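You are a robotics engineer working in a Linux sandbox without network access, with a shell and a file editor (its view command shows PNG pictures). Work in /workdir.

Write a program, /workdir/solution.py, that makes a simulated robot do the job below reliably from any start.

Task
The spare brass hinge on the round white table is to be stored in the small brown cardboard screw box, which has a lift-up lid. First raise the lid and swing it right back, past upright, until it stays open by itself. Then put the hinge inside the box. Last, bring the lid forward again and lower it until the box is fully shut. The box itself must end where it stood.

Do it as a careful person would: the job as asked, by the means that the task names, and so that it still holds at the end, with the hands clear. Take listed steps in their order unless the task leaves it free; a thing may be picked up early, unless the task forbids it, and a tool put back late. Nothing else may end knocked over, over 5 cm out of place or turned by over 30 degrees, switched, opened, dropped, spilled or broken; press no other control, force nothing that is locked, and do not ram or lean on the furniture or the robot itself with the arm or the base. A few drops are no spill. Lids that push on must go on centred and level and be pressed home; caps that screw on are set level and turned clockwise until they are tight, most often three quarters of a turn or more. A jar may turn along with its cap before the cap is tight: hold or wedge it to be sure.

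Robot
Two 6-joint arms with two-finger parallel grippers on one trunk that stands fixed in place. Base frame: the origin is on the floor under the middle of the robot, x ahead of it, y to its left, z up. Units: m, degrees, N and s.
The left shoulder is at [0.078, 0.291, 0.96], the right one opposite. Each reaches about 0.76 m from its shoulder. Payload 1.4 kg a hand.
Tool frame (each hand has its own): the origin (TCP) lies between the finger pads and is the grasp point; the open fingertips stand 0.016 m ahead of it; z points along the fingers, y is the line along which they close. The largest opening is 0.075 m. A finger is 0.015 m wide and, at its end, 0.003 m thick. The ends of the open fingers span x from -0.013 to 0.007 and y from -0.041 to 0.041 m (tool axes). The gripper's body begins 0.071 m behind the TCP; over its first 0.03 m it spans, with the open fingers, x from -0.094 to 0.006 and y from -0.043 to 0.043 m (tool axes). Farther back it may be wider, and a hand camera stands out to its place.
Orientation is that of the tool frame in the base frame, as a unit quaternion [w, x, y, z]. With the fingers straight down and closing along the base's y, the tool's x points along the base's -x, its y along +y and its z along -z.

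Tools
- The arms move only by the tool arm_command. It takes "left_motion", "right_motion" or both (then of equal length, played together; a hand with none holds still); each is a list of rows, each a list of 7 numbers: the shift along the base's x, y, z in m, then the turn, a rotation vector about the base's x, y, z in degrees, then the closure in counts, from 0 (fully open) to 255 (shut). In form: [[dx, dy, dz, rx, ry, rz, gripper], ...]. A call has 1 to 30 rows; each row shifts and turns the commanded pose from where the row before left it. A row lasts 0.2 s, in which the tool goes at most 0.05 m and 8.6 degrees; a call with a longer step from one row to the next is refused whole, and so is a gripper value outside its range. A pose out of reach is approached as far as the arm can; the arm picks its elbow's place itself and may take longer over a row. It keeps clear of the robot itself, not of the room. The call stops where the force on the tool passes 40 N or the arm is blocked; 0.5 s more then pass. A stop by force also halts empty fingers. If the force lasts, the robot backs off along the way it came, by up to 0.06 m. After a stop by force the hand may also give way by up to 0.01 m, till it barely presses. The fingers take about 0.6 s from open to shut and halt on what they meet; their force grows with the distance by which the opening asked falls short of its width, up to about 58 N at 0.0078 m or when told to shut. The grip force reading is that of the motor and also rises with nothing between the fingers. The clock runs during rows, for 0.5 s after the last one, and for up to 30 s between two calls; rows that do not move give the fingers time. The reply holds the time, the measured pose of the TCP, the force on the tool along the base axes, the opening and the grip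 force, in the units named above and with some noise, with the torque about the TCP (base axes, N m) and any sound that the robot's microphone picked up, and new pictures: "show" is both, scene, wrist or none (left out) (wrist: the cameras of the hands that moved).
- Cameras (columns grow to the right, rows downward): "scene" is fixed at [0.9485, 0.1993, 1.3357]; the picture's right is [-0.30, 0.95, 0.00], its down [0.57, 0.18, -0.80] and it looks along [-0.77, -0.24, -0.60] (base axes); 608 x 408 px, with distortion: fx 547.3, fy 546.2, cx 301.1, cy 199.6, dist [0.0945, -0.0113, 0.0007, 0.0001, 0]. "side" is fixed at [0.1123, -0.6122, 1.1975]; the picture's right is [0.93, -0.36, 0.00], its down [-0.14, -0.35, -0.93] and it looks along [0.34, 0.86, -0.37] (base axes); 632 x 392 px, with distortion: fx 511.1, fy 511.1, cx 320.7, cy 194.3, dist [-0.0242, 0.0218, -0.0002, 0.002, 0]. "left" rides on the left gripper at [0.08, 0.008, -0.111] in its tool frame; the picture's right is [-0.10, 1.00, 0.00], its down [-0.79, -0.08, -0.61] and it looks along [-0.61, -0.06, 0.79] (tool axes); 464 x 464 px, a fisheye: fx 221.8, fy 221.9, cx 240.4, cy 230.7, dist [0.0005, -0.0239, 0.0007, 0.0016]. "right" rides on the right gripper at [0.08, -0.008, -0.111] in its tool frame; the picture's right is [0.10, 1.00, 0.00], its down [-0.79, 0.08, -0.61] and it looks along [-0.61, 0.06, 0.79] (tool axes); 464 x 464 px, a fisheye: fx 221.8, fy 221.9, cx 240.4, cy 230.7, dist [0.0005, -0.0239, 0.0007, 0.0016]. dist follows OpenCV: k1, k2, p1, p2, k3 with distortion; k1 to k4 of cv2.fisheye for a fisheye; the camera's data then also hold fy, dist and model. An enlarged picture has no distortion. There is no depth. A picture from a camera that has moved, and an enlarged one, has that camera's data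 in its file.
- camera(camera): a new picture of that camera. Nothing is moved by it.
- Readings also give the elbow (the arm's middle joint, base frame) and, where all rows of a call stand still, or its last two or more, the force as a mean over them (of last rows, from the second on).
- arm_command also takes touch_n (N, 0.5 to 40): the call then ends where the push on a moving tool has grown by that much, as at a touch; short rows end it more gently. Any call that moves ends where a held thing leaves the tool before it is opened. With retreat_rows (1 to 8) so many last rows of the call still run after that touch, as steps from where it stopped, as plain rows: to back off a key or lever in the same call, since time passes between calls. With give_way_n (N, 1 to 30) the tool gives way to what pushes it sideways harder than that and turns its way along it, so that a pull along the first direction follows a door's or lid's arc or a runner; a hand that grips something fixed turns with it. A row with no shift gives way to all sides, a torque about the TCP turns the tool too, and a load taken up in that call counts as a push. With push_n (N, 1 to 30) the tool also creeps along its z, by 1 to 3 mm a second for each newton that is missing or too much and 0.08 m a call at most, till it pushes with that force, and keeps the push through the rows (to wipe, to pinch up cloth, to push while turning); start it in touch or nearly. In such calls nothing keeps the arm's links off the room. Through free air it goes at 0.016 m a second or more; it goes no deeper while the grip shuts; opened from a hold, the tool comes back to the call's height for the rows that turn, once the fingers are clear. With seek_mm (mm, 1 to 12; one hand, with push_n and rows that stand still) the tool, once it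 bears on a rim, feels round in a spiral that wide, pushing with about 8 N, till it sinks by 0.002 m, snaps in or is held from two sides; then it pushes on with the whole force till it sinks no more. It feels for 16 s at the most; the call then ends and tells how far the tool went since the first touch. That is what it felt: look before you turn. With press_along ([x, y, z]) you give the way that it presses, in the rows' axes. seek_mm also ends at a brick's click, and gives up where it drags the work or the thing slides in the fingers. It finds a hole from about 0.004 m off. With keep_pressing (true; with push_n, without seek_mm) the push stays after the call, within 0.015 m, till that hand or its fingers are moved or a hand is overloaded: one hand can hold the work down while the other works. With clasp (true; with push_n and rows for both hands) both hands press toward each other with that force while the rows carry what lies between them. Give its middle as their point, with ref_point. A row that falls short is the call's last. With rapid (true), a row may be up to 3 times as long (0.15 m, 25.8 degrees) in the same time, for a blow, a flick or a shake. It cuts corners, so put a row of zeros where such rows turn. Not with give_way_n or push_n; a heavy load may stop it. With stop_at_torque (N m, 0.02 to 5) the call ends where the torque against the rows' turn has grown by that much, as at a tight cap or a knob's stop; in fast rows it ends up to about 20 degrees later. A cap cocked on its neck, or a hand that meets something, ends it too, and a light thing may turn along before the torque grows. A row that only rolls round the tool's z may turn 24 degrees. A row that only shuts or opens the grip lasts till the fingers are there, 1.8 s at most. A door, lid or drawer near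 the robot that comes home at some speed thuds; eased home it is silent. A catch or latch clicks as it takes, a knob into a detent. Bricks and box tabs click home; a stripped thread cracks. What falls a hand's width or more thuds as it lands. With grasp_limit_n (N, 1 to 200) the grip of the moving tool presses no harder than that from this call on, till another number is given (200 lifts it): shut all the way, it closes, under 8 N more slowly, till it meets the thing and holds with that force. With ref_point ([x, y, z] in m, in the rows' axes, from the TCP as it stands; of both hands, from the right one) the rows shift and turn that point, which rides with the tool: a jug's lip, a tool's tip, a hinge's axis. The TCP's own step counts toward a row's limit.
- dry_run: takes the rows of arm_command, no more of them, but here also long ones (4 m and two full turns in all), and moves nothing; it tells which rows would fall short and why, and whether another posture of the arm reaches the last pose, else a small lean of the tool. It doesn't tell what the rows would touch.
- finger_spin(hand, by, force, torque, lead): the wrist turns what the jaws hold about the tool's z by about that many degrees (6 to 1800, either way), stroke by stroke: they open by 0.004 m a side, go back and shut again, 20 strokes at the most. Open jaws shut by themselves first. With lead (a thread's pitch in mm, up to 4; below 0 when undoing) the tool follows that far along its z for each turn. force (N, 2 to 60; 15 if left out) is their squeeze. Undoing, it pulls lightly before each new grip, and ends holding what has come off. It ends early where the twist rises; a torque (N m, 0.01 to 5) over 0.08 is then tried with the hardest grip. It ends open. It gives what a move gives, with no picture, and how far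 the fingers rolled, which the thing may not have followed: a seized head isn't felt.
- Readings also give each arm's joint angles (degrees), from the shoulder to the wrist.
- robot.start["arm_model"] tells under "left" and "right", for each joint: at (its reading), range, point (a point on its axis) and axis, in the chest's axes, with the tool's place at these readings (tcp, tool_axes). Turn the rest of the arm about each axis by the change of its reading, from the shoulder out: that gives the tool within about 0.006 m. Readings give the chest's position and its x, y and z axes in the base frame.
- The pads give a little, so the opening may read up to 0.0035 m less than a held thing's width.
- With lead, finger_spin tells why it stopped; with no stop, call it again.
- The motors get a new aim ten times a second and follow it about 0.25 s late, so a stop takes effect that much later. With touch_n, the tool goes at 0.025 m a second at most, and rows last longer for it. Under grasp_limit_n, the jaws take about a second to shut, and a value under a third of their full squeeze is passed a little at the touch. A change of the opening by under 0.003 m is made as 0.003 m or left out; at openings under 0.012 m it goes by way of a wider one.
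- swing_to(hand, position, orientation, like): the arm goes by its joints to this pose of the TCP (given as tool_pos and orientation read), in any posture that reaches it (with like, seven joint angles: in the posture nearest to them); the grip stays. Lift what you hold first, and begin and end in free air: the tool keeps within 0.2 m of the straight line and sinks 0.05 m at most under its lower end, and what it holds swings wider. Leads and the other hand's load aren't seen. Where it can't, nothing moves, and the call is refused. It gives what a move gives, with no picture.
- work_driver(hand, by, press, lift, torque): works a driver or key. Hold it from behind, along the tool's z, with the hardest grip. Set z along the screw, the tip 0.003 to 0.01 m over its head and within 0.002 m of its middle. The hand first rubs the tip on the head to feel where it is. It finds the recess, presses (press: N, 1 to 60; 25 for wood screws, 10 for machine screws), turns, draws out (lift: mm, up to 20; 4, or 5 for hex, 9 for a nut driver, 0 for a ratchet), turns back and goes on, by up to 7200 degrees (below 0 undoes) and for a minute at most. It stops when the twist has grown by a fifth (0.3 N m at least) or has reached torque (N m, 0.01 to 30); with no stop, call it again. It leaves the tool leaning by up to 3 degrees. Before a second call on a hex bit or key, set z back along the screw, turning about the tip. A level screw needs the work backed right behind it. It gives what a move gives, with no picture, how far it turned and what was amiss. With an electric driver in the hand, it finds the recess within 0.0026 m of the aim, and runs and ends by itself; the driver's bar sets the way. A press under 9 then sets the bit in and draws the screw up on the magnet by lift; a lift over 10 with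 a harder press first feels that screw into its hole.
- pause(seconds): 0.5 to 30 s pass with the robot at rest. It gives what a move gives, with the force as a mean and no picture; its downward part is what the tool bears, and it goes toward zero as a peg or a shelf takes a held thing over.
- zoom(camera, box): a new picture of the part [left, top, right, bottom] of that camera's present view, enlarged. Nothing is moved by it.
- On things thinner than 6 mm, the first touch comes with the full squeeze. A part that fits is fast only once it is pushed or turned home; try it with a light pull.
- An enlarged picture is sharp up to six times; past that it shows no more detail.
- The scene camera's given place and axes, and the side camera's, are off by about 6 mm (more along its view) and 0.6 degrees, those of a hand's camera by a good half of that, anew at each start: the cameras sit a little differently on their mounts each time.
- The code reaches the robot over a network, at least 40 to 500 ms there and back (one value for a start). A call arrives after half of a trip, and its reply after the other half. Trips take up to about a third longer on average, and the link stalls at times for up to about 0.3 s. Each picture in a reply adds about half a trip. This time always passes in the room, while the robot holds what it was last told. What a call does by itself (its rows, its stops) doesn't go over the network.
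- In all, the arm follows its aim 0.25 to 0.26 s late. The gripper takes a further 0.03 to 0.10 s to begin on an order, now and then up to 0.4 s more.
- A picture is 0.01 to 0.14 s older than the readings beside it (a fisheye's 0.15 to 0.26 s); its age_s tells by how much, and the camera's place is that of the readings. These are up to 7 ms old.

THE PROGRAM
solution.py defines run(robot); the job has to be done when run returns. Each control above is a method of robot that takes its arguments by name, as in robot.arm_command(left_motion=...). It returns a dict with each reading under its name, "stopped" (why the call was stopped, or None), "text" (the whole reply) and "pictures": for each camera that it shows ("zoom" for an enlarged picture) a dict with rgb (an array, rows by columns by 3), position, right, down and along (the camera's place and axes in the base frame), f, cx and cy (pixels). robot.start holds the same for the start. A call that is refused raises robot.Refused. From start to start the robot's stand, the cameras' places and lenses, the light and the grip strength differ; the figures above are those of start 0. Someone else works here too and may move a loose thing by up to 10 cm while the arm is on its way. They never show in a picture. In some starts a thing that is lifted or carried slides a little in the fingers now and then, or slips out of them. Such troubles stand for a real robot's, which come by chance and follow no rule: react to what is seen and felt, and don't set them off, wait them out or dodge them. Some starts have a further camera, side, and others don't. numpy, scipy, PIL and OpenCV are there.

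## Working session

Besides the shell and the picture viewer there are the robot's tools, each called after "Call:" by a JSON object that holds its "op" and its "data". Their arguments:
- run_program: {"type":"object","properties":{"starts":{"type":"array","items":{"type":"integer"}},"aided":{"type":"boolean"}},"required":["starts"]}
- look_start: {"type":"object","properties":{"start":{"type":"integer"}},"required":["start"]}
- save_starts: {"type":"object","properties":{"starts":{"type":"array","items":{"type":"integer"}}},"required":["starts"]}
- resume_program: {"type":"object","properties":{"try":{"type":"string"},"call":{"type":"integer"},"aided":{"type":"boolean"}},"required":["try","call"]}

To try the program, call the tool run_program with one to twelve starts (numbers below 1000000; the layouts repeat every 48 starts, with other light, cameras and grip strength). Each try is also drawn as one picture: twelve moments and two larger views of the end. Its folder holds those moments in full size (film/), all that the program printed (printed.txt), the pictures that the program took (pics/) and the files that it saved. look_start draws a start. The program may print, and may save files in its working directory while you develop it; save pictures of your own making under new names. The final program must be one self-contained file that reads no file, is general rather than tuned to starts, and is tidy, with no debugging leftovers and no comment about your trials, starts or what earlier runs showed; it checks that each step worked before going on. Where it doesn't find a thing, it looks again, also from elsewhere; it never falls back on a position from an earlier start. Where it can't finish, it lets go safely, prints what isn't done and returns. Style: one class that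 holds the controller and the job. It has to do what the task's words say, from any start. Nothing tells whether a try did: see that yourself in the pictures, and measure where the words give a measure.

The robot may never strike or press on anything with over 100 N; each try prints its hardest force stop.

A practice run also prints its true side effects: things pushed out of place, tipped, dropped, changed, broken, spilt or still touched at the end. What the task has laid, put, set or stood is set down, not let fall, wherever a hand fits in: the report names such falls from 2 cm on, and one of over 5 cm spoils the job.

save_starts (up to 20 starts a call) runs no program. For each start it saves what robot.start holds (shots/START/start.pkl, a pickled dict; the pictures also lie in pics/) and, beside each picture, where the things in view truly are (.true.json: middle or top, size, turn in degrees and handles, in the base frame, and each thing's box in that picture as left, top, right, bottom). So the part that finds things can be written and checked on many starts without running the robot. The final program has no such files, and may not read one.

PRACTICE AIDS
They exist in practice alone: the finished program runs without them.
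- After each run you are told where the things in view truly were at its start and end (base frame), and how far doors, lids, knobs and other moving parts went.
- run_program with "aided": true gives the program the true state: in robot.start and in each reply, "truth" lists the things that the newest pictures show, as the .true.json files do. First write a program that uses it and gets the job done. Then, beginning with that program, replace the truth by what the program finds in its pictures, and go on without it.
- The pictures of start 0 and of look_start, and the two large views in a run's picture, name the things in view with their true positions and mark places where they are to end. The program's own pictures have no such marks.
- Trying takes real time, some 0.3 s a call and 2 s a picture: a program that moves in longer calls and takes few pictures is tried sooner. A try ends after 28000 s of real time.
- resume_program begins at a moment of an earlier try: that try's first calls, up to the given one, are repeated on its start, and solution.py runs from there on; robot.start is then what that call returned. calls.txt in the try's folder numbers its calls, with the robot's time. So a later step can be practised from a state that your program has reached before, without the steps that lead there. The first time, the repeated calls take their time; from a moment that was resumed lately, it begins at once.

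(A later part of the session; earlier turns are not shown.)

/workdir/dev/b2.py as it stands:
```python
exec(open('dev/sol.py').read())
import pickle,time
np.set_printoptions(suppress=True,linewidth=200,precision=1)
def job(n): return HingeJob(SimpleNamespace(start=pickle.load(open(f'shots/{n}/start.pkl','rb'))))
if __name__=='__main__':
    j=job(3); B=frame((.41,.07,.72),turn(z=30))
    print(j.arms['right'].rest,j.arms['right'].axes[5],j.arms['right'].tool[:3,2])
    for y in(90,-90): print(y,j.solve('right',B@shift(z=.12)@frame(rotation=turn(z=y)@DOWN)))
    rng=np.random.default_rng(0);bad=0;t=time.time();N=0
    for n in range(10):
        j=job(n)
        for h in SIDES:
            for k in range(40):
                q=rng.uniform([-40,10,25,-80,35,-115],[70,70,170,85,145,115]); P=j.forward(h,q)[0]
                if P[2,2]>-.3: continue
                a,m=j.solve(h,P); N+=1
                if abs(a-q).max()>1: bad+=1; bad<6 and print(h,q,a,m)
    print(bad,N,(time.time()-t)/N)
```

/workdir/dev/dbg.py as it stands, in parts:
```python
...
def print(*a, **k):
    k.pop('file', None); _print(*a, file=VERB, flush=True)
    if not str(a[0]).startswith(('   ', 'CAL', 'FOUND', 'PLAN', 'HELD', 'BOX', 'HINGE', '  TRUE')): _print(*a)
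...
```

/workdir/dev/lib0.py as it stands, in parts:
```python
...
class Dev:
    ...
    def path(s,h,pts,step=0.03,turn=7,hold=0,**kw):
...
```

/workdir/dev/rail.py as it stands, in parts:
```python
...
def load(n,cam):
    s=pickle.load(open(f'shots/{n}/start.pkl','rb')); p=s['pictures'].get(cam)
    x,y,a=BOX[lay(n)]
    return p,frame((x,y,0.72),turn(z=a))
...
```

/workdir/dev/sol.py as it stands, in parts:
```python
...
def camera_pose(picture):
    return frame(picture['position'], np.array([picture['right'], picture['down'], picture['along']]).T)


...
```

Call:
{"op": "run_program", "data": {"starts": [59,41,8,13,23,50,1003,1023], "aided": true}}

```text
start 59: the program ran to its end; ended at 594 s after 438 calls; force stops 0; side effects: none; picture: runs/044_start59/film.png
truly, at the start (base frame, m): screw box lid middle [0.408, 0.069, 0.771], turned to -0.0 degrees (shut 0.0, open 150.0); hinge middle [0.47, -0.076, 0.723], turned 90.0 degrees; brown screw box middle [0.41, 0.07, 0.745], turned 120.0 degrees; screw box flap middle [0.446, 0.091, 0.77], turned to 4.0 degrees (shut 90.0, open 0.0)
truly, at the end (base frame, m): screw box lid middle [0.409, 0.065, 0.771], turned to -0.0 degrees (shut 0.0, open 150.0); hinge middle [0.4, 0.06, 0.735], turned -147.0 degrees; brown screw box middle [0.411, 0.066, 0.745], turned 123.0 degrees; long rail middle [0.515, -0.531, 0.83], turned 180.0 degrees; long rail middle [0.53, -0.528, 0.81], turned -180.0 degrees; short rail middle [0.36, -0.65, 0.81], turned -179.0 degrees; screw box flap middle [0.446, 0.088, 0.771], turned to 1.4 degrees (shut 90.0, open 0.0); corner block middle [0.08, -0.645, 0.822], turned 98.0 degrees; corner block middle [0.005, -0.65, 0.822], turned 85.0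 degrees
truly, parts that move: screw box lid turns from 0 (shut) to 150 (open) degrees: -0 at the start, -0 to 148.2 on the way, -0 at the end; screw box flap turns from 90 (shut) to 0 (open) degrees: 4 at the start, 0.2 to 4 on the way, 1.4 at the end
STROKE left (70, 68) 6
LID 148.9
Setback: the hinge no longer lay where it had been seen.
Setback: a pose is beyond the reach of the left arm.
Setback: a pose is beyond the reach of the left arm.
Setback: a pose is beyond the reach of the left arm.
STROKE left (62, 50) 8
LID -0.3
The hinge is in the shut box.

start 41: the program ran to its end; ended at 237 s after 161 calls; force stops 0; side effects: none; picture: runs/044_start41/film.png
truly, at the start (base frame, m): screw box lid middle [0.408, 0.069, 0.771], turned to -0.0 degrees (shut 0.0, open 150.0); hinge middle [0.47, -0.076, 0.723], turned 90.0 degrees; brown screw box middle [0.41, 0.07, 0.745], turned 120.0 degrees; screw box flap middle [0.446, 0.091, 0.77], turned to 4.0 degrees (shut 90.0, open 0.0)
truly, at the end (base frame, m): screw box lid middle [0.409, 0.062, 0.771], turned to -0.0 degrees (shut 0.0, open 150.0); hinge middle [0.399, 0.056, 0.735], turned -147.0 degrees; brown screw box middle [0.411, 0.063, 0.745], turned 123.0 degrees; long rail middle [0.515, -0.531, 0.83], turned 180.0 degrees; long rail middle [0.53, -0.528, 0.81], turned -180.0 degrees; short rail middle [0.36, -0.65, 0.81], turned -179.0 degrees; screw box flap middle [0.446, 0.086, 0.771], turned to 1.4 degrees (shut 90.0, open 0.0); wood screw middle [0.393, 0.083, 0.727], turned -59.0 degrees; wood screw middle [0.374, 0.074, 0.727], turned -56.0 degrees; corner block middle [0.08, -0.645, 0.822], turned 98.0 degrees; wood screw middle [0.384, 0.077, 0.726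], turned 123.0 degrees; corner block middle [0.005, -0.65, 0.822], turned 85.0 degrees
truly, parts that move: screw box lid turns from 0 (shut) to 150 (open) degrees: -0 at the start, -0 to 146.9 on the way, -0 at the end; screw box flap turns from 90 (shut) to 0 (open) degrees: 4 at the start, 0 to 4 on the way, 1.4 at the end
STROKE left (70, 68) 7
LID 147.9
STROKE left (68, 55) 11
LID -0.4
The hinge is in the shut box.

start 8: the program ran to its end; ended at 290 s after 172 calls; force stops 0; side effects: none; picture: runs/044_start8/film.png
truly, at the start (base frame, m): screw box lid middle [0.458, 0.069, 0.771], turned to -0.0 degrees (shut 0.0, open 150.0); hinge middle [0.52, -0.076, 0.723], turned 90.0 degrees; brown screw box middle [0.46, 0.07, 0.745], turned 120.0 degrees; screw box flap middle [0.496, 0.091, 0.77], turned to 4.0 degrees (shut 90.0, open 0.0)
truly, at the end (base frame, m): screw box lid middle [0.459, 0.064, 0.771], turned to -0.0 degrees (shut 0.0, open 150.0); hinge middle [0.474, 0.072, 0.735], turned 31.0 degrees; brown screw box middle [0.461, 0.065, 0.745], turned 121.0 degrees; corner block middle [0.13, -0.645, 0.822], turned 98.0 degrees; long rail middle [0.565, -0.531, 0.83], turned 180.0 degrees; short rail middle [0.41, -0.65, 0.81], turned -179.0 degrees; long rail middle [0.58, -0.528, 0.81], turned -180.0 degrees; screw box flap middle [0.497, 0.087, 0.771], turned to 1.7 degrees (shut 90.0, open 0.0); corner block middle [0.055, -0.65, 0.822], turned 85.0 degrees
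truly, parts that move: screw box lid turns from 0 (shut) to 150 (open) degrees: -0 at the start, -0 to 148.1 on the way, -0 at the end; screw box flap turns from 90 (shut) to 0 (open) degrees: 4 at the start, 1.3 to 4 on the way, 1.7 at the end
STROKE left (70, 68) 19
LID 148.4
Setback: the hinge no longer lay where it had been seen.
STROKE left (70, 62) 14
LID -0.3
The hinge is in the shut box.

start 13: the program ran to its end; ended at 185 s after 141 calls; force stops 0; side effects: none; picture: runs/044_start13/film.png
truly, at the start (base frame, m): screw box lid middle [0.372, -0.204, 0.771], turned to -0.0 degrees (shut 0.0, open 150.0); hinge middle [0.314, -0.351, 0.723], turned 45.0 degrees; brown screw box middle [0.375, -0.205, 0.745], turned 75.0 degrees; screw box flap middle [0.415, -0.216, 0.77], turned to 4.0 degrees (shut 90.0, open 0.0)
truly, at the end (base frame, m): screw box lid middle [0.369, -0.205, 0.771], turned to -0.0 degrees (shut 0.0, open 150.0); hinge middle [0.358, -0.203, 0.735], turned 167.0 degrees; brown screw box middle [0.371, -0.206, 0.745], turned 77.0 degrees; screw box flap middle [0.411, -0.215, 0.771], turned to 1.7 degrees (shut 90.0, open 0.0)
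truly, parts that move: screw box lid turns from 0 (shut) to 150 (open) degrees: -0 at the start, -0 to 144.1 on the way, -0 at the end; screw box flap turns from 90 (shut) to 0 (open) degrees: 4 at the start, 1.3 to 4 on the way, 1.7 at the end
STROKE left (70, 68) 25
LID 144.7
STROKE left (70, 68) 25
LID -0.3
The hinge is in the shut box.

start 23: the program ran to its end; ended at 233 s after 192 calls; force stops 0; side effects: none; picture: runs/044_start23/film.png
truly, at the start (base frame, m): screw box lid middle [0.408, 0.069, 0.771], turned to -0.0 degrees (shut 0.0, open 150.0); hinge middle [0.47, -0.076, 0.723], turned 90.0 degrees; brown screw box middle [0.41, 0.07, 0.745], turned 120.0 degrees; screw box flap middle [0.446, 0.091, 0.77], turned to 4.0 degrees (shut 90.0, open 0.0)
truly, at the end (base frame, m): screw box lid middle [0.409, 0.064, 0.771], turned to -0.0 degrees (shut 0.0, open 150.0); hinge middle [0.4, 0.057, 0.735], turned -148.0 degrees; brown screw box middle [0.411, 0.065, 0.745], turned 122.0 degrees; long rail middle [0.515, -0.531, 0.83], turned 180.0 degrees; long rail middle [0.53, -0.528, 0.81], turned -180.0 degrees; short rail middle [0.36, -0.65, 0.81], turned -179.0 degrees; screw box flap middle [0.446, 0.087, 0.771], turned to 1.4 degrees (shut 90.0, open 0.0); wood screw middle [0.392, 0.084, 0.727], turned -59.0 degrees; wood screw middle [0.374, 0.076, 0.727], turned -56.0 degrees; corner block middle [0.08, -0.645, 0.822], turned 98.0 degrees; wood screw middle [0.384, 0.079, 0.726], turned 123.0 degrees
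truly, parts that move: screw box lid turns from 0 (shut) to 150 (open) degrees: -0 at the start, -0 to 149.7 on the way, -0 at the end; screw box flap turns from 90 (shut) to 0 (open) degrees: 4 at the start, 0.7 to 4 on the way, 1.4 at the end
STROKE left (70, 68) 7
LID 150.6
Setback: the hinge no longer lay where it had been seen.
STROKE left (62, 50) 12
LID -0.1
The hinge is in the shut box.

start 50: the program ran to its end; ended at 194 s after 162 calls; force stops 0; side effects: none; picture: runs/044_start50/film.png
truly, at the start (base frame, m): screw box lid middle [0.358, 0.019, 0.771], turned to -0.0 degrees (shut 0.0, open 150.0); hinge middle [0.42, -0.126, 0.723], turned 90.0 degrees; brown screw box middle [0.36, 0.02, 0.745], turned 120.0 degrees; screw box flap middle [0.396, 0.041, 0.77], turned to 4.0 degrees (shut 90.0, open 0.0)
truly, at the end (base frame, m): screw box lid middle [0.356, 0.018, 0.771], turned to -0.0 degrees (shut 0.0, open 150.0); hinge middle [0.347, 0.013, 0.735], turned -150.0 degrees; brown screw box middle [0.358, 0.02, 0.745], turned 120.0 degrees; long rail middle [0.465, -0.581, 0.83], turned 180.0 degrees; long rail middle [0.48, -0.578, 0.81], turned -180.0 degrees; short rail middle [0.31, -0.7, 0.81], turned -179.0 degrees; screw box flap middle [0.394, 0.04, 0.771], turned to 1.5 degrees (shut 90.0, open 0.0)
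truly, parts that move: screw box lid turns from 0 (shut) to 150 (open) degrees: -0 at the start, -0 to 146.8 on the way, -0 at the end; screw box flap turns from 90 (shut) to 0 (open) degrees: 4 at the start, 0 to 4 on the way, 1.5 at the end
STROKE left (68, 55) 6
LID 147.9
STROKE right (70, 68) 6
Setback: a pose is beyond the reach of the right arm.
STROKE left (55, 42) 16
LID -0.3
The hinge is in the shut box.

start 1003: the program ran to its end; ended at 197 s after 139 calls; force stops 0; side effects: none; picture: runs/044_start1003/film.png
truly, at the start (base frame, m): screw box lid middle [0.408, 0.069, 0.771], turned to -0.0 degrees (shut 0.0, open 150.0); hinge middle [0.47, -0.076, 0.723], turned 90.0 degrees; brown screw box middle [0.41, 0.07, 0.745], turned 120.0 degrees; screw box flap middle [0.446, 0.091, 0.77], turned to 4.0 degrees (shut 90.0, open 0.0)
truly, at the end (base frame, m): screw box lid middle [0.409, 0.062, 0.771], turned to -0.0 degrees (shut 0.0, open 150.0); hinge middle [0.401, 0.056, 0.735], turned -147.0 degrees; brown screw box middle [0.411, 0.064, 0.745], turned 123.0 degrees; long rail middle [0.515, -0.531, 0.83], turned 180.0 degrees; long rail middle [0.53, -0.528, 0.81], turned -180.0 degrees; short rail middle [0.36, -0.65, 0.81], turned -179.0 degrees; screw box flap middle [0.446, 0.086, 0.771], turned to 1.4 degrees (shut 90.0, open 0.0); corner block middle [0.08, -0.645, 0.822], turned 98.0 degrees
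truly, parts that move: screw box lid turns from 0 (shut) to 150 (open) degrees: -0 at the start, -0 to 149.8 on the way, -0 at the end; screw box flap turns from 90 (shut) to 0 (open) degrees: 4 at the start, 0.5 to 4 on the way, 1.4 at the end
STROKE left (70, 68) 9
LID 150.9
STROKE left (62, 50) 11
LID -0.2
The hinge is in the shut box.

start 1023: the program ran to its end; ended at 319 s after 232 calls; force stops 0; side effects: hinge is still touched; hinge/leaf is still touched; picture: runs/044_start1023/film.png
truly, at the start (base frame, m): screw box lid middle [0.408, 0.069, 0.771], turned to -0.0 degrees (shut 0.0, open 150.0); hinge middle [0.47, -0.076, 0.723], turned 90.0 degrees; brown screw box middle [0.41, 0.07, 0.745], turned 120.0 degrees; screw box flap middle [0.446, 0.091, 0.77], turned to 4.0 degrees (shut 90.0, open 0.0)
truly, at the end (base frame, m): screw box lid middle [0.355, 0.036, 0.788], turned to 149.2 degrees (shut 0.0, open 150.0); hinge middle [0.369, -0.087, 0.792], turned 170.0 degrees; brown screw box middle [0.409, 0.069, 0.745], turned 121.0 degrees; screw box flap middle [0.323, 0.017, 0.81], turned to 0.3 degrees (shut 90.0, open 0.0); wood screw middle [0.41, 0.037, 0.727], turned 122.0 degrees; wood screw middle [0.401, 0.033, 0.727], turned -60.0 degrees; wood screw middle [0.419, 0.042, 0.727], turned -60.0 degrees; wood screw middle [0.426, 0.049, 0.727], turned 122.0 degrees; wood screw middle [0.382, 0.084, 0.727], turned 121.0 degrees; wood screw middle [0.372, 0.081, 0.727], turned -58.0 degrees; wood screw middle [0.397, 0.097, 0.727], turned 122.0 degrees; wood screw middle [0.391, 0.089, 0.727], turned -60.0 degrees; long rail middle [0.515, -0.531, 0.83], turned 180.0 degrees; long rail middle [0.53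, -0.528, 0.81], turned -180.0 degrees; short rail middle [0.36, -0.65, 0.81], turned -179.0 degrees; corner block middle [0.08, -0.645, 0.822], turned 98.0 degrees
truly, parts that move: screw box lid turns from 0 (shut) to 150 (open) degrees: -0 at the start, -0 to 149.2 on the way, 149.2 at the end; screw box flap turns from 90 (shut) to 0 (open) degrees: 4 at the start, 0.2 to 4 on the way, 0.3 at the end
STROKE left (70, 68) 8
LID 150.6
Setback: the right arm stopped: stopped in row 20 (right hand): the held thing left the tool; the commanded pose is now the measured one.
Setback: the hinge no longer lay where it had been seen.
Setback: the hinge could not be grasped where it lay, and was pulled nearer.
Setback: a pose is beyond the reach of the left arm.
Setback: a pose is beyond the reach of the left arm.
Setback: a pose is beyond the reach of the left arm.
Setback: a pose is beyond the reach of the left arm.
Setback: a pose is beyond the reach of the left arm.
Setback: a pose is beyond the reach of the left arm.
Setback: a pose is beyond the reach of the left arm.
Setback: a pose is beyond the reach of the left arm.
Setback: a pose is beyond the reach of the left arm.
Setback: a pose is beyond the reach of the left arm.
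Setback: a pose is beyond the reach of the left arm.
Setback: a pose is beyond the reach of the left arm.
Not done: putting the hinge into the box, shutting the lid, leaving the box where it stood
```

```bash
cd /workdir; grep -v "fit#" runs/044_start1023/verbose.txt | sed -n '/pulled nearer/,$p' | cut -c1-175 | head -60; echo ======; grep -v "fit#" runs/044_start59/verbose.txt | grep -E "PLAN|FAIL|HINGE|TRUE|FOUND|BOX|HELD" | cut -c1-190; grep -B3 "FAIL.*beyond" runs/044_start59/verbose.txt runs/044_start50/verbose.txt | cut -c1-190 | head -40
```

```text
Setback: the hinge could not be grasped where it lay, and was pulled nearer.
   go r t=225 [-153.8 -143.4  115.7] err [0.9 1.2 1.2] [-0.1 -0.4 -0.1] lag [-0.5 -0.5  0.4  0.6 -0.6 -0.6] Fz -1.8 gap 0.004
   go r t=227 [-152.9 -142.2  160. ] err [ 1.2 -0.   1.8] [-0.1 -0.5 -0. ] lag [-0.3 -0.5 -0.4  0.6 -0.4 -0.2] Fz -3.3 gap 0.004
  TRUE let go lid [149.2] [0.3] box [[0.409, 0.069, 0.745], 121.0, 0] hinge [[0.363, -0.076, 0.723], 170.0, 0]
BOX [0.414, 0.077, 0.731] yaw 31.3 150.1 scene off [1.7 1.3]
   go r t=237 [ -4.8   2.1 138. ] err [2.2 2.7 1.1] [ 0.3 -0.5 -0.1] lag [ 0.   0.6 -0.2  0.1 -0.3 -0.6] Fz 0.9 gap 0.004
   corr right [-0.7  2.1  0.5] [-1.2 -0.8 -0.1] tot [ 7.6 -2.8  7.4] [-1.9  0.6 -0.5]
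   BRASS False
   keep#34
   go r t=245 [ -3.4   7.2 160. ] err [-0.5  0.3 -3.6] [-0.1  0.6  0.1] lag [-0.  -1.3 -0.  -0.1 -0.2 -0.2] Fz -2.7 gap 0.004
FOUND hin scene [381. -71. 732.] [ 1.9  1.1 79.8] 0.98 0.98
HINGE [0.381, -0.071, 0.731] yaw 79.8
   dry 1 ['every row is in reach']
PLAN ('left', '[ 0.  0. 18.] [  0.   0. 180.]', array([-11.8, -11.8,  89.4]), 0)
CAL left [-2.3  0.3  0.1]
   go l t=254 [ -4.7   0.  137.4] err [-0.8 -2.6 -0.1] [-0.5  0.1 -0.1] lag [ 0.1  0.7 -0.3  0.   0.5 -0.3] Fz 0.2 gap 0.075
   corr left [2.2 5.6 3.3] [ 0.6 -2.4  1.7] tot [ 6.  18.7 12.2] [2.2 0.6 1.4]
   BRASS False
   keep#38
   go l t=258 [-105.1 -109.2   98. ] err [-1.1  0.9 -2.2] [0.4 0.6 0.2] lag [ 0.3 -0.   0.5 -0.4  0.2 -0.3] Fz -0.6 gap 0.0283
   corr left [ 2.7  0.1 -5.1] [-0.1  1.7 -0. ] tot [ 8.3 20.2  7.1] [1.3 2.  1.3]
   go l t=262 [-109.9 -112.1   68. ] err [-1.2 -0.4 -2.2] [ 0.2  0.5 -0.2] lag [ 0.2 -0.1  1.5 -0.9  0.7  0.5] Fz 0.9 gap 0.0283
   corr left [-0.2 -0.4 -0.1] [ 0.4 -0.2  0. ] tot [ 8.4 19.8  7. ] [1.7 2.  1.3]
   go l t=265 [-109.8 -112.1   38. ] err [-0.2 -0.2  1.1] [0.1 0.2 0. ] lag [ 0.1 -0.7  1.1 -0.9  0.5  0.3] Fz 0.3 gap 0.0283
   corr left [-0.1 -0.2 -0.3] [ 0.3 -0.1 -0. ] tot [ 8.4 19.6  6.6] [2.  2.1 1.3]
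   low -1.4,-2,26 -1.0,-2,28 -0.8,-1,24 -0.7,-0,22 -0.5,-1,21 -0.6,2,15 -0.2,1,15 -0.1,0,11 -0.0,0,8 0.3,-2,7 0.4,-3,7 0.2,-2,7 0.1,-2,7 0.0,-2,7 -0.1,-3,6 -0.3,-2,6 -0.2,-2,6
   go l t=292 [-108.5 -111.3   58. ] err [-0.2  3.5 -7.4] [ 1.4  0.4 -0. ] lag [-0.1 -2.3  1.9 -0.9  0.4 -0.1] Fz -3.1 gap 0.0058
HELD [-2.3  0.2 19.2] [   0.6   -1.4 -179.7] 0.0058
  TRUE picked lid [149.2] [0.3] box [[0.409, 0.069, 0.745], 121.0, 0] hinge [[0.359, -0.073, 0.754], 170.0, 1]
   go l t=293 [  -5.1 -122.3  106.4] err [-106.    14.9  -50. ] [  6.3  14.6 -40.8] lag [-0.1 -2.1  1.6 -0.6  0.4 -0.2] Fz -2.7 gap 0.0058
   FAIL put_hinge a pose is beyond the reach of the left arm
Setback: a pose is beyond the reach of the left arm.
   go l t=296 [-111.2 -107.5   80. ] err [ 0.2 -1.8 -1.5] [-0.3 -0.1 -0.1] lag [-0.1 -0.9 -0.3  0.8  0.3 -0.1] Fz -3.5 gap 0.0058
   go l t=296 [-110.8 -111.7   43.4] err [-0.2  2.4 35.1] [ 0.   0.5 -0.5] lag [-0.1 -0.9 -0.3  0.8  0.3 -0.1] Fz -3.5 gap 0.0058
   FAIL let_go a pose is beyond the reach of the left arm
Setback: a pose is beyond the reach of the left arm.
   go l t=299 [-111.  -109.3   80. ] err [ 0.2 -5.   9. ] [-1.4 -0.1 -0. ] lag [-0.1 -0.2  0.7  0.1  0.2 -0.1] Fz -0.9 gap 0.0058
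   go l t=299 [-110.8 -111.7   43.4] err [ 0.1 -2.6 45.6] [-1.3  0.2 -0.6] lag [-0.1 -0.2  0.7  0.1  0.2 -0.1] Fz -0.9 gap 0.0058
   FAIL let_go a pose is beyond the reach of the left arm
Setback: a pose is beyond the reach of the left arm.
   go l t=301 [-110.7 -114.4   89. ] err [-0.1 -0.1 -1.7] [0.2 0.  0. ] lag [-0.1 -0.9  1.4 -0.5  0.2 -0.1] Fz -0.1 gap 0.0058
   go l t=301 [-110.8 -111.7   43.4] err [ 0.1 -2.7 43.9] [-1.1  0.3 -0.6] lag [-0.1 -0.9  1.4 -0.5  0.2 -0.1] Fz -0.1 gap 0.0058
   FAIL let_go a pose is beyond the reach of the left arm
Setback: a pose is beyond the reach of the left arm.
   go l t=303 [-110.7 -114.4   87.3] err [ 0.5 -1.3 -1.6] [-0.   0.1  0.2] lag [-0.  -1.7  2.1 -1.   0.3 -0.1] Fz -1.8 gap 0.0058
   go l t=303 [-110.8 -111.7   43.4] err [ 0.6 -4.  42.3] [-1.1  0.4 -0.4] lag [-0.  -1.7  2.1 -1.   0.3 -0.1] Fz -1.8 gap 0.0058
   FAIL let_go a pose is beyond the reach of the left arm
Setback: a pose is beyond the reach of the left arm.
   go l t=306 [-110.7 -113.9   83.7] err [-0.7 -2.9  5.3] [-0.6  0.  -0.2] lag [-0.1 -1.   2.4 -1.4  0.4 -0. ] Fz -1.1 gap 0.0058
   go l t=306 [-110.8 -111.7   43.4] err [-0.5 -5.1 45.6] [-1.4  0.6 -0.6] lag [-0.1 -1.   2.4 -1.4  0.4 -0. ] Fz -1.1 gap 0.0058
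   FAIL let_go a pose is beyond the reach of the left arm
Setback: a pose is beyond the reach of the left arm.
   go l t=308 [-111.3 -116.8   88.9] err [ 1.1 -1.7 -0.2] [-0.3 -0.1  0.2] lag [ 0.  -1.   1.1 -0.3  0.3 -0.1] Fz -1.2 gap 0.0058
   go l t=308 [-110.8 -111.7   43.4] err [ 0.6 -6.8 45.3] [-1.7  0.5 -0.4] lag [ 0.  -1.   1.1 -0.3  0.3 -0.1] Fz -1.2 gap 0.0058
   FAIL let_go a pose is beyond the reach of the left arm
Setback: a pose is beyond the reach of the left arm.
   go l t=310 [-111.3 -118.8   89. ] err [ 0.1 -1.5 -0.9] [-0.2  0.1 -0. ] lag [-0.1 -1.1  1.1 -0.3  0.4 -0.1] Fz -1.2 gap 0.0058
   go l t=310 [-110.8 -111.7   43.4] err [-0.3 -8.6 44.7] [-2.   0.6 -0.5] lag [-0.1 -1.1  1.1 -0.3  0.4 -0.1] Fz -1.2 gap 0.0058
   FAIL let_go a pose is beyond the reach of the left arm
Setback: a pose is beyond the reach of the left arm.
======
FOUND box scene [406.  62. 711.] [ 0.3 -0.  29.7] 0.93 0.97
BOX [0.406, 0.062, 0.711] yaw 29.7 0.0 scene off [0. 0.]
  TRUE  lid [148.0] [0.3] box [[0.409, 0.069, 0.745], 121.0, 0] hinge [[0.47, -0.076, 0.723], 90.0, 0]
  TRUE let go lid [148.0] [0.3] box [[0.409, 0.069, 0.745], 121.0, 0] hinge [[0.47, -0.076, 0.723], 90.0, 0]
BOX [0.406, 0.062, 0.711] yaw 29.7 148.9 scene off [0. 0.]
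FOUND hin side [474. -95. 721.] [-0.4 -0.4  0.2] 0.99 0.99
HINGE [0.474, -0.095, 0.711] yaw 0.2
PLAN ('right', '[ 0.  0. 18.] [0. 0. 0.]', array([-11.8, -11.8,  89.4]), 18)
   FAIL pick_hinge the hinge no longer lay where it had been seen
  TRUE let go lid [148.0] [0.3] box [[0.409, 0.069, 0.745], 121.0, 0] hinge [[0.43, -0.03, 0.723], 122.0, 0]
BOX [0.406, 0.062, 0.711] yaw 29.7 149.9 scene off [0. 0.]
FOUND hin side [439. -47. 720.] [-0.3 -0.1 32.1] 0.98 0.98
HINGE [0.439, -0.047, 0.711] yaw 32.1
PLAN ('left', '[ 0.  0. 18.] [  0.   0. 180.]', array([-11.8, -11.8,  89.4]), 13)
HELD [-2.3 -1.1 19.6] [ -3.8   0.1 179.2] 0.0056
  TRUE picked lid [148.0] [0.3] box [[0.409, 0.069, 0.745], 121.0, 0] hinge [[0.425, -0.029, 0.757], 122.0, 1]
   FAIL put_hinge a pose is beyond the reach of the left arm
  TRUE let go lid [148.0] [0.3] box [[0.409, 0.069, 0.745], 121.0, 0] hinge [[0.431, -0.029, 0.723], 122.0, 0]
BOX [0.406, 0.062, 0.711] yaw 29.7 150.6 scene off [0. 0.]
FOUND hin side [441. -46. 720.] [-0.3 -0.1 31.8] 0.96 0.98
HINGE [0.441, -0.046, 0.711] yaw 31.8
PLAN ('left', '[ 0.  0. 18.] [  0.   0. 180.]', array([-11.8, -11.8,  89.4]), 13)
HELD [-1.7 -1.2 20. ] [ -4.7   0.1 179.4] 0.0056
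  TRUE picked lid [148.0] [0.3] box [[0.409, 0.069, 0.745], 121.0, 0] hinge [[0.425, -0.027, 0.756], 122.0, 2]
   FAIL put_hinge a pose is beyond the reach of the left arm
  TRUE let go lid [148.0] [0.3] box [[0.409, 0.069, 0.745], 121.0, 0] hinge [[0.433, -0.03, 0.723], 122.0, 0]
BOX [0.406, 0.062, 0.711] yaw 29.7 150.9 scene off [0. 0.]
FOUND hin side [442. -46. 720.] [-0.3 -0.2 32. ] 0.97 0.98
HINGE [0.442, -0.046, 0.711] yaw 32.0
PLAN ('left', '[ 0.  0. 18.] [  0.   0. 180.]', array([11.8, 11.8, 89.4]), 14)
HELD [-0.5 -1.  19.9] [ -4.2   1.6 179.5] 0.0057
  TRUE picked lid [148.0] [0.3] box [[0.409, 0.069, 0.745], 121.0, 0] hinge [[0.427, -0.027, 0.755], 122.0, 2]
   FAIL put_hinge a pose is beyond the reach of the left arm
  TRUE let go lid [148.0] [0.3] box [[0.409, 0.069, 0.745], 121.0, 0] hinge [[0.435, -0.031, 0.723], 123.0, 0]
BOX [0.406, 0.062, 0.711] yaw 29.7 149.0 scene off [0. 0.]
FOUND hin side [445. -48. 720.] [-0.4 -0.1 33. ] 0.97 0.98
HINGE [0.445, -0.048, 0.711] yaw 33.0
PLAN ('right', '[ 2.1  0.  18.6] [  0. -10.   0.]', array([-11.8, -11.8,  89.4]), 21)
HELD [ 4.9  0.2 19.1] [-0.4 -9.4 -0.2] 0.0057
  TRUE picked lid [148.0] [0.3] box [[0.409, 0.069, 0.745], 121.0, 0] hinge [[0.43, -0.035, 0.757], 123.0, 1]
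HELD [ 5.4 -2.7 19.2] [ 1.3 -7.7 -0.1] 0.0057
  TRUE put lid [148.2] [0.4] box [[0.41, 0.07, 0.745], 121.0, 0] hinge [[0.399, 0.064, 0.735], -149.0, 0]
  TRUE let go lid [148.2] [0.4] box [[0.41, 0.07, 0.745], 121.0, 0] hinge [[0.399, 0.064, 0.735], -149.0, 0]
BOX [0.406, 0.062, 0.711] yaw 29.7 149.8 scene off [0. 0.]
  TRUE  lid [-0.0] [1.4] box [[0.411, 0.066, 0.745], 123.0, 0] hinge [[0.4, 0.06, 0.735], -147.0, 0]
  TRUE let go lid [-0.0] [1.4] box [[0.411, 0.066, 0.745], 123.0, 0] hinge [[0.4, 0.06, 0.735], -147.0, 0]
BOX [0.406, 0.062, 0.711] yaw 29.7 -0.3 scene off [0. 0.]
runs/044_start59/verbose.txt-HELD [-2.3 -1.1 19.6] [ -3.8   0.1 179.2] 0.0056
runs/044_start59/verbose.txt-  TRUE picked lid [148.0] [0.3] box [[0.409, 0.069, 0.745], 121.0, 0] hinge [[0.425, -0.029, 0.757], 122.0, 1]
runs/044_start59/verbose.txt-   go l t=172 [  -4.  -122.3  107.1] err [-31.1  16.2 -46.1] [ 11.9  12.9 -87.1] lag [-0.3 -1.  -1.   0.6 -0.2 -0. ] Fz -2.4 gap 0.0056
runs/044_start59/verbose.txt:   FAIL put_hinge a pose is beyond the reach of the left arm
--
runs/044_start59/verbose.txt-HELD [-1.7 -1.2 20. ] [ -4.7   0.1 179.4] 0.0056
runs/044_start59/verbose.txt-  TRUE picked lid [148.0] [0.3] box [[0.409, 0.069, 0.745], 121.0, 0] hinge [[0.425, -0.027, 0.756], 122.0, 2]
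runs/044_start59/verbose.txt-   go l t=278 [  -4.  -121.7  107.6] err [-32.6  17.4 -47.8] [ 12.7  12.5 -87.2] lag [-0.3 -1.2  0.  -0.  -0.3 -0.1] Fz -1.6 gap 0.0056
runs/044_start59/verbose.txt:   FAIL put_hinge a pose is beyond the reach of the left arm
--
runs/044_start59/verbose.txt-HELD [-0.5 -1.  19.9] [ -4.2   1.6 179.5] 0.0057
runs/044_start59/verbose.txt-  TRUE picked lid [148.0] [0.3] box [[0.409, 0.069, 0.745], 121.0, 0] hinge [[0.427, -0.027, 0.755], 122.0, 2]
runs/044_start59/verbose.txt-   go l t=383 [   6.1 -120.5  106.9] err [-38.1  13.8 -49.9] [-12.2 -11.2 -87. ] lag [-0.3 -1.3 -0.1  0.3 -0.2 -0.1] Fz -3.3 gap 0.0057
runs/044_start59/verbose.txt:   FAIL put_hinge a pose is beyond the reach of the left arm
--
runs/044_start50/verbose.txt-   go r t=164 [-95.8 -42.8 100.5] err [-2.5 -1.8 -2.1] [-0.4  0.1  0.4] lag [ 0.4 -0.9  0.4 -0.9 -0.9  1.1] Fz -1.9 gap 0.0749
runs/044_start50/verbose.txt-   go r t=174 [ 11.3 -43.5  90.2] err [ 1.  -1.2  3.6] [0.  0.  0.2] lag [ 0.3  0.2  1.3 -2.5 -0.3  1.2] Fz 1.5 gap 0.0747
runs/044_start50/verbose.txt-   go r t=174 [   8.7 -103.5  108.8] err [  3.6  58.8 -15. ] [0.  0.  0.2] lag [ 0.3  0.2  1.3 -2.5 -0.3  1.2] Fz 1.5 gap 0.0747
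runs/044_start50/verbose.txt:   FAIL swing_lid a pose is beyond the reach of the right arm
```

```bash
cd /workdir; grep -v "fit#" runs/044_start1023/verbose.txt | sed -n '/LID 150/,/pulled nearer/p' | cut -c1-165; cat dev/r9.py | head -60
```

```text
LID 150.6
  TRUE  lid [149.2] [0.3] box [[0.409, 0.069, 0.745], 121.0, 0] hinge [[0.47, -0.076, 0.723], 90.0, 0]
  TRUE let go lid [149.2] [0.3] box [[0.409, 0.069, 0.745], 121.0, 0] hinge [[0.47, -0.076, 0.723], 90.0, 0]
BOX [0.413, 0.077, 0.731] yaw 31.2 150.6 scene off [2.  1.2]
FOUND hin scene [480. -81. 740.] [-0.  -0.5 -0.2] 0.97 0.97
HINGE [0.48, -0.081, 0.731] yaw -0.2
   dry 1 ['every row is in reach']
PLAN ('right', '[ 2.1  0.  18.6] [  0. -10.   0.]', array([-11.8, -11.8,  89.4]), 30)
   go r t=62 [ -74.4 -166.   150. ] err [-0.7  2.2  0. ] [ 0.3 -0.2 -0.3] lag [ 0.1  1.2 -1.3  0.9  0.  -0.7] Fz -1.6 gap 0.075
CAL right [0.9 2.8 3.2]
   go r t=67 [ -4.8   2.1 138. ] err [-1.6  0.2 -0.6] [ 0.   0.5 -0. ] lag [ 0.2 -0.8  0.7 -0.9 -0.1 -0.4] Fz -0.9 gap 0.075
   corr right [ 4.5 -5.6  7.7] [-1.3  1.6 -0.7] tot [ 6.8 -2.5  7.7] [-2.   0.7 -0.7]
   BRASS False
   keep#10
   go r t=74 [ -22.7 -171.   118.6] err [-4.2 -1.  -6.9] [-0.   0.9 -0.1] lag [-0.1 -0.4 -0.7  0.3  0.2  0.3] Fz -0.6 gap 0.0281
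   corr right [-2.  -0.4  0.9] [ 0.2 -1.  -0. ] tot [ 5.2 -3.9  8.6] [-1.2 -0.1 -0.7]
   go r t=78 [ -26.7 -176.5   68.6] err [-1.1  0.2 -0.3] [ 0.2 -0.3 -0.2] lag [-0.1  1.3 -0.7  0.5  0.5 -0.3] Fz 3.0 gap 0.0281
   corr right [ 0.1 -0.1  1.2] [0.1 0.1 0. ] tot [ 5.4 -4.   9.8] [-1.2  0.  -0.7]
   go r t=81 [ -27.9 -175.4   38.6] err [-4.1  0.7 -2.7] [-0.   0.5  0.3] lag [ 0.1  0.9 -0.6  0.   0.2 -0. ] Fz 1.6 gap 0.0281
   corr right [-0.1 -0.3 -0.6] [ 0.6 -0.2  0. ] tot [ 5.4 -4.3  9.1] [-0.6  0.2 -0.7]
   low -1.6,-2,22 0.1,-2,22 0.3,0,20 1.6,-0,18 -0.5,0,13 -1.7,1,10 3.3,-0,9 -0.1,1,7 -0.0,0,7 -0.1,0,6 -0.2,-0,6 -0.2,-0,6 -0.2,-0,5 Fz 6.2
   go r t=101 [ -28.8 -172.3   58.6] err [-2.2  0.4 -3.6] [ 0.2  0.2 -0. ] lag [ 0.2 -0.8 -1.2  0.9  0.5  0.2] Fz -3.0 gap 0.0057
HELD [ 3.3 -0.8 19.6] [ 0.1 -9.5  0.1] 0.0057
  TRUE picked lid [149.2] [0.3] box [[0.409, 0.069, 0.745], 121.0, 0] hinge [[0.467, -0.076, 0.758], 90.0, 0]
   go r t=108 [  -4.4 -116.7  107.1] err [-4.7 -8.8 -4.4] [  2.    3.6 -17.7] lag [0. 0. 0. 0. 0. 0.] Fz -0.7 gap 0.0
   FAIL put_hinge the right arm stopped: stopped in row 20 (right hand): the held thing left the tool; the commanded pose is now the measured one
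Setback: the right arm stopped: stopped in row 20 (right hand): the held thing left the tool; the commanded pose is now the measured one.
   go r t=114 [ -22.2 -132.1  155.8] err [-1.1  0.5 -0.9] [0.1 0.3 0.2] lag [-0.2 -0.7 -0.5  0.2 -0.1 -0.1] Fz -1.9 gap 0.013
  TRUE let go lid [149.2] [0.3] box [[0.409, 0.069, 0.745], 121.0, 0] hinge [[0.458, -0.052, 0.723], -171.0, 0]
BOX [0.414, 0.077, 0.731] yaw 31.4 149.9 scene off [1.8 1.4]
   go r t=124 [ -4.8   2.1 138. ] err [0.3 1.8 1.4] [ 0.2 -0.2  0.1] lag [ 0.   0.9 -0.5 -0.2 -0.2 -0.3] Fz 0.2 gap 0.013
   corr right [ 0.2 -0.7  0.1] [-0.1 -0.2  0.2] tot [ 7.3 -3.   7.8] [-1.9  0.6 -0.5]
   BRASS False
   keep#17
   go r t=132 [ -4.2   3.4 160. ] err [-1.  -0.2 -3.4] [-0.2  0.6  0.1] lag [ 0.1 -1.2 -0.3  0.1 -0.1 -0.2] Fz -2.0 gap 0.013
FOUND hin scene [477. -42. 733.] [ 1.6  1.8 99. ] 0.95 0.95
HINGE [0.477, -0.042, 0.731] yaw 99.0
   dry 1 ['every row is in reach']
PLAN ('right', '[ 0.  0. 18.] [0. 0. 0.]', array([-11.8, -11.8,  89.4]), 11)
CAL right [0.9 2.8 3.2]
   go r t=142 [ -4.7   0.  137.4] err [1.1 1.2 0.6] [ 0.2 -0.6 -0. ] lag [ 0.1  0.9 -0.8  0.4 -0.3 -0.4] Fz 0.1 gap 0.013
   corr right [-0.3  0.6  0.7] [ 0.  -0.6  0.2] tot [ 6.8 -2.6  8.4] [-1.6  0.1 -0.3]
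   BRASS False
   keep#21
   go r t=146 [  -7.6 -134.8  118. ] err [ 1.2 -0.6  0.2] [ 0.3 -0.3  0. ] lag [-0.   0.7 -0.4  0.5 -0.1  0.4] Fz -0.3 gap 0.0281
   corr right [ 2.1 -4.5  1.3] [2.1 1.  0. ] tot [10.9 -5.3  9.7] [-0.3  2.1 -0.3]
   go r t=150 [  -7.4 -139.9   68. ] err [-1.6  0.2 -3.1] [0.  0.3 0.3] lag [ 0.2  0.6 -0.  -0.1  0.3  0.5] Fz 0.1 gap 0.0281
   corr right [ 1.  -0.3 -0.4] [ 0.2  0.9 -0. ] tot [11.9 -5.1  9.3] [-0.6  3.  -0.3]
   go r t=154 [  -7.2 -139.1   38. ] err [ 0.1  0.6 -1.7] [ 0.2 -0.   0.4] lag [ 0.2  0.6  0.3 -0.   0.5  0.6] Fz 2.2 gap 0.0281
   FAIL pick_hinge the hinge no longer lay where it had been seen
Setback: the hinge no longer lay where it had been seen.
   go r t=159 [  -7.3 -138.6   91.1] err [-0.1 -0.6 -1.6] [-0.3  0.1 -0.1] lag [ 0.1 -1.  -0.3  0.3  0.   0.1] Fz -1.5 gap 0.0281
   go r t=161 [  -7.4 -139.2  160. ] err [ 0.2 -0.4  0.4] [ 0.  -0.5  0.2] lag [ 0.1  0.5 -1.8  1.4  0.   0.3] Fz -1.5 gap 0.0281
  TRUE let go lid [149.2] [0.3] box [[0.409, 0.069, 0.745], 121.0, 0] hinge [[0.383, -0.055, 0.723], -176.0, 0]
BOX [0.414, 0.077, 0.731] yaw 31.4 150.7 scene off [1.8 1.4]
   go r t=172 [ -4.8   2.1 138. ] err [1.6 1.  1.5] [ 0.1 -0.3 -0. ] lag [ 0.1  0.6 -0.1 -0.3 -0.4 -0.3] Fz 0.3 gap 0.0281
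   corr right [-2.7  3.9 -1.9] [-2.4 -1.3 -0.1] tot [ 7.6 -3.1  7.5] [-1.9  0.6 -0.4]
   BRASS False
   keep#27
   go r t=179 [ -5.8   7.4 160. ] err [ 0.2  1.1 -0. ] [0.2 0.1 0.3] lag [ 0.1 -0.8 -0.2  0.2 -0.  -0.1] Fz -2.2 gap 0.0281
FOUND hin scene [401. -46. 732.] [ 1.5  1.8 93.6] 0.98 0.98
HINGE [0.401, -0.046, 0.731] yaw 93.6
   dry 0 []
PLAN None
   dry 1 ['every row is in reach']
CAL right [0.9 2.8 3.2]
   go r t=190 [ -61.5 -109.5   79.4] err [1.5 0.7 0.2] [-0.3 -0.3 -0. ] lag [-0.   0.6 -0.4  0.  -0.7 -0.3] Fz 0.7 gap 0.004
   corr right [ 0.7 -2.  -0.6] [1.4 0.5 0. ] tot [ 9.2 -4.5  6.9] [-1.   1.7 -0.4]
   go r t=194 [ -59.9 -112.    44.4] err [-1.6  0.9 -1.1] [0.1 0.2 0. ] lag [ 0.1  0.7  0.2 -0.3  0.3 -0.4] Fz 1.4 gap 0.004
   corr right [0.3 0.2 0.1] [-0.2  0.4 -0. ] tot [ 9.3 -4.2  7. ] [-1.3  1.9 -0.4]
   low -1.4,1,26 -1.8,-0,22 0.7,-0,20 1.2,-0,18 1.1,0,15 -0.3,-0,11 -1.1,0,8 -0.1,-0,8 2.5,0,7 2.6,0,7 2.6,0,7 2.6,0,7 2.5,-0,7 2.4,1,7 2.4,-0,7 2.3,1,7 2.2,0,7 2.3,
   go r t=221 [-123.  -141.5   69.4] err [0.7 0.5 1.1] [-0.1 -0.1  0.1] lag [-0.3 -0.6 -0.3  0.1 -0.4 -0.2] Fz -2.7 gap 0.004
  TRUE drawn lid [149.2] [0.3] box [[0.409, 0.069, 0.745], 121.0, 0] hinge [[0.363, -0.076, 0.723], 170.0, 0]
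Setback: the hinge could not be grasped where it lay, and was pulled nearer.
import sys;sys.path.insert(0,'dev')
from b2 import *
cv2.setNumThreads(1)
HingeJob.choose=lambda s,plans: max((p for p in plans if p.room>0),key=lambda p:p.rating,default=None)
for n in map(int,sys.argv[1:]):
  b,f,h,hy=[((.46,.07),30,(.52,-.076),0),((.375,-.205),-15,(.314,-.351),-45),((.36,.02),30,(.42,-.126),0),((.41,.07),30,(.47,-.076),0)][n]
  j=job(n); j.box=j.home=frame((*b,.72),turn(z=f))
  for a in range(0,360,45):
    out=[]
    for r in (.06,.1):
      for yaw in (-55,0,55):
        j.hinge=frame((h[0]+r*np.cos(np.radians(a)),h[1]+r*np.sin(np.radians(a)),.72),turn(z=hy+yaw))
        c=apply(inv(j.box)@j.hinge,[(x,y,0) for x in np.linspace(-.038,.038,5) for y in np.linspace(-.03,.03,5)])
        if ((abs(c[:,0])<.036)&(abs(c[:,1])<.059)).any(): out.append('   -   '); continue
        P=j.plan_transfer()
        if P is None: Q=j.choose(j.plan_pull(h_,a_) for h_ in SIDES for a_ in (0,.012,-.012))
        out.append(('pull%s%2d'%(Q.hand[0],Q.room) if Q else ' NONE  ') if P is None else '%s%2d r%2d'%(P.hand[0],round(np.degrees(np.arccos(-P.grasp[2,2]))),P.room))
    print(n,'%3d'%a,' | '.join(out))
```

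```bash
cd /workdir; cat dev/b2.py | head -40; python3 - <<'E'
import sys; sys.path.insert(0,'dev')
from rail import *
def back(n,cam,pts):
    p,B=load(n,cam); C=inv(B)@camera_pose(p); out=[]
    K=np.array([[p['f'],0,p['cx']],[0,p.get('fy',p['f']),p['cy']],[0,0,1]])
    for u in cv2.undistortPoints(np.array(pts,float)[:,None],K,np.array(p.get('dist',[0]*5),float))[:,0]:
        d=C[:3,:3]@[*u,1]; out.append((C[:3,3]-d*C[2,3]/d[2])[:2])
    return np.array(out)
P=back(2,'scene',[(458,324),(218,330),(228,260),(245,232),(330,160),(400,142),(470,142),(225,400),(590,195)])
print(np.round(P,3)); print(np.round(norm(P[1:]-P[0],axis=1),3))
E
```

```text
exec(open('dev/sol.py').read())
import pickle,time
np.set_printoptions(suppress=True,linewidth=200,precision=1)
def job(n): return HingeJob(SimpleNamespace(start=pickle.load(open(f'shots/{n}/start.pkl','rb'))))
if __name__=='__main__':
    j=job(3); B=frame((.41,.07,.72),turn(z=30))
    print(j.arms['right'].rest,j.arms['right'].axes[5],j.arms['right'].tool[:3,2])
    for y in(90,-90): print(y,j.solve('right',B@shift(z=.12)@frame(rotation=turn(z=y)@DOWN)))
    rng=np.random.default_rng(0);bad=0;t=time.time();N=0
    for n in range(10):
        j=job(n)
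        for h in SIDES:
            for k in range(40):
                q=rng.uniform([-40,10,25,-80,35,-115],[70,70,170,85,145,115]); P=j.forward(h,q)[0]
                if P[2,2]>-.3: continue
                a,m=j.solve(h,P); N+=1
                if abs(a-q).max()>1: bad+=1; bad<6 and print(h,q,a,m)
    print(bad,N,(time.time()-t)/N)
[[ 0.28  -0.026]
 [-0.147 -0.272]
 [-0.215 -0.127]
 [-0.22  -0.049]
 [-0.141  0.229]
 [-0.01   0.365]
 [ 0.145  0.448]
 [-0.06  -0.379]
 [ 0.44   0.423]]
[0.492 0.505 0.5   0.492 0.487 0.492 0.49  0.476]
```

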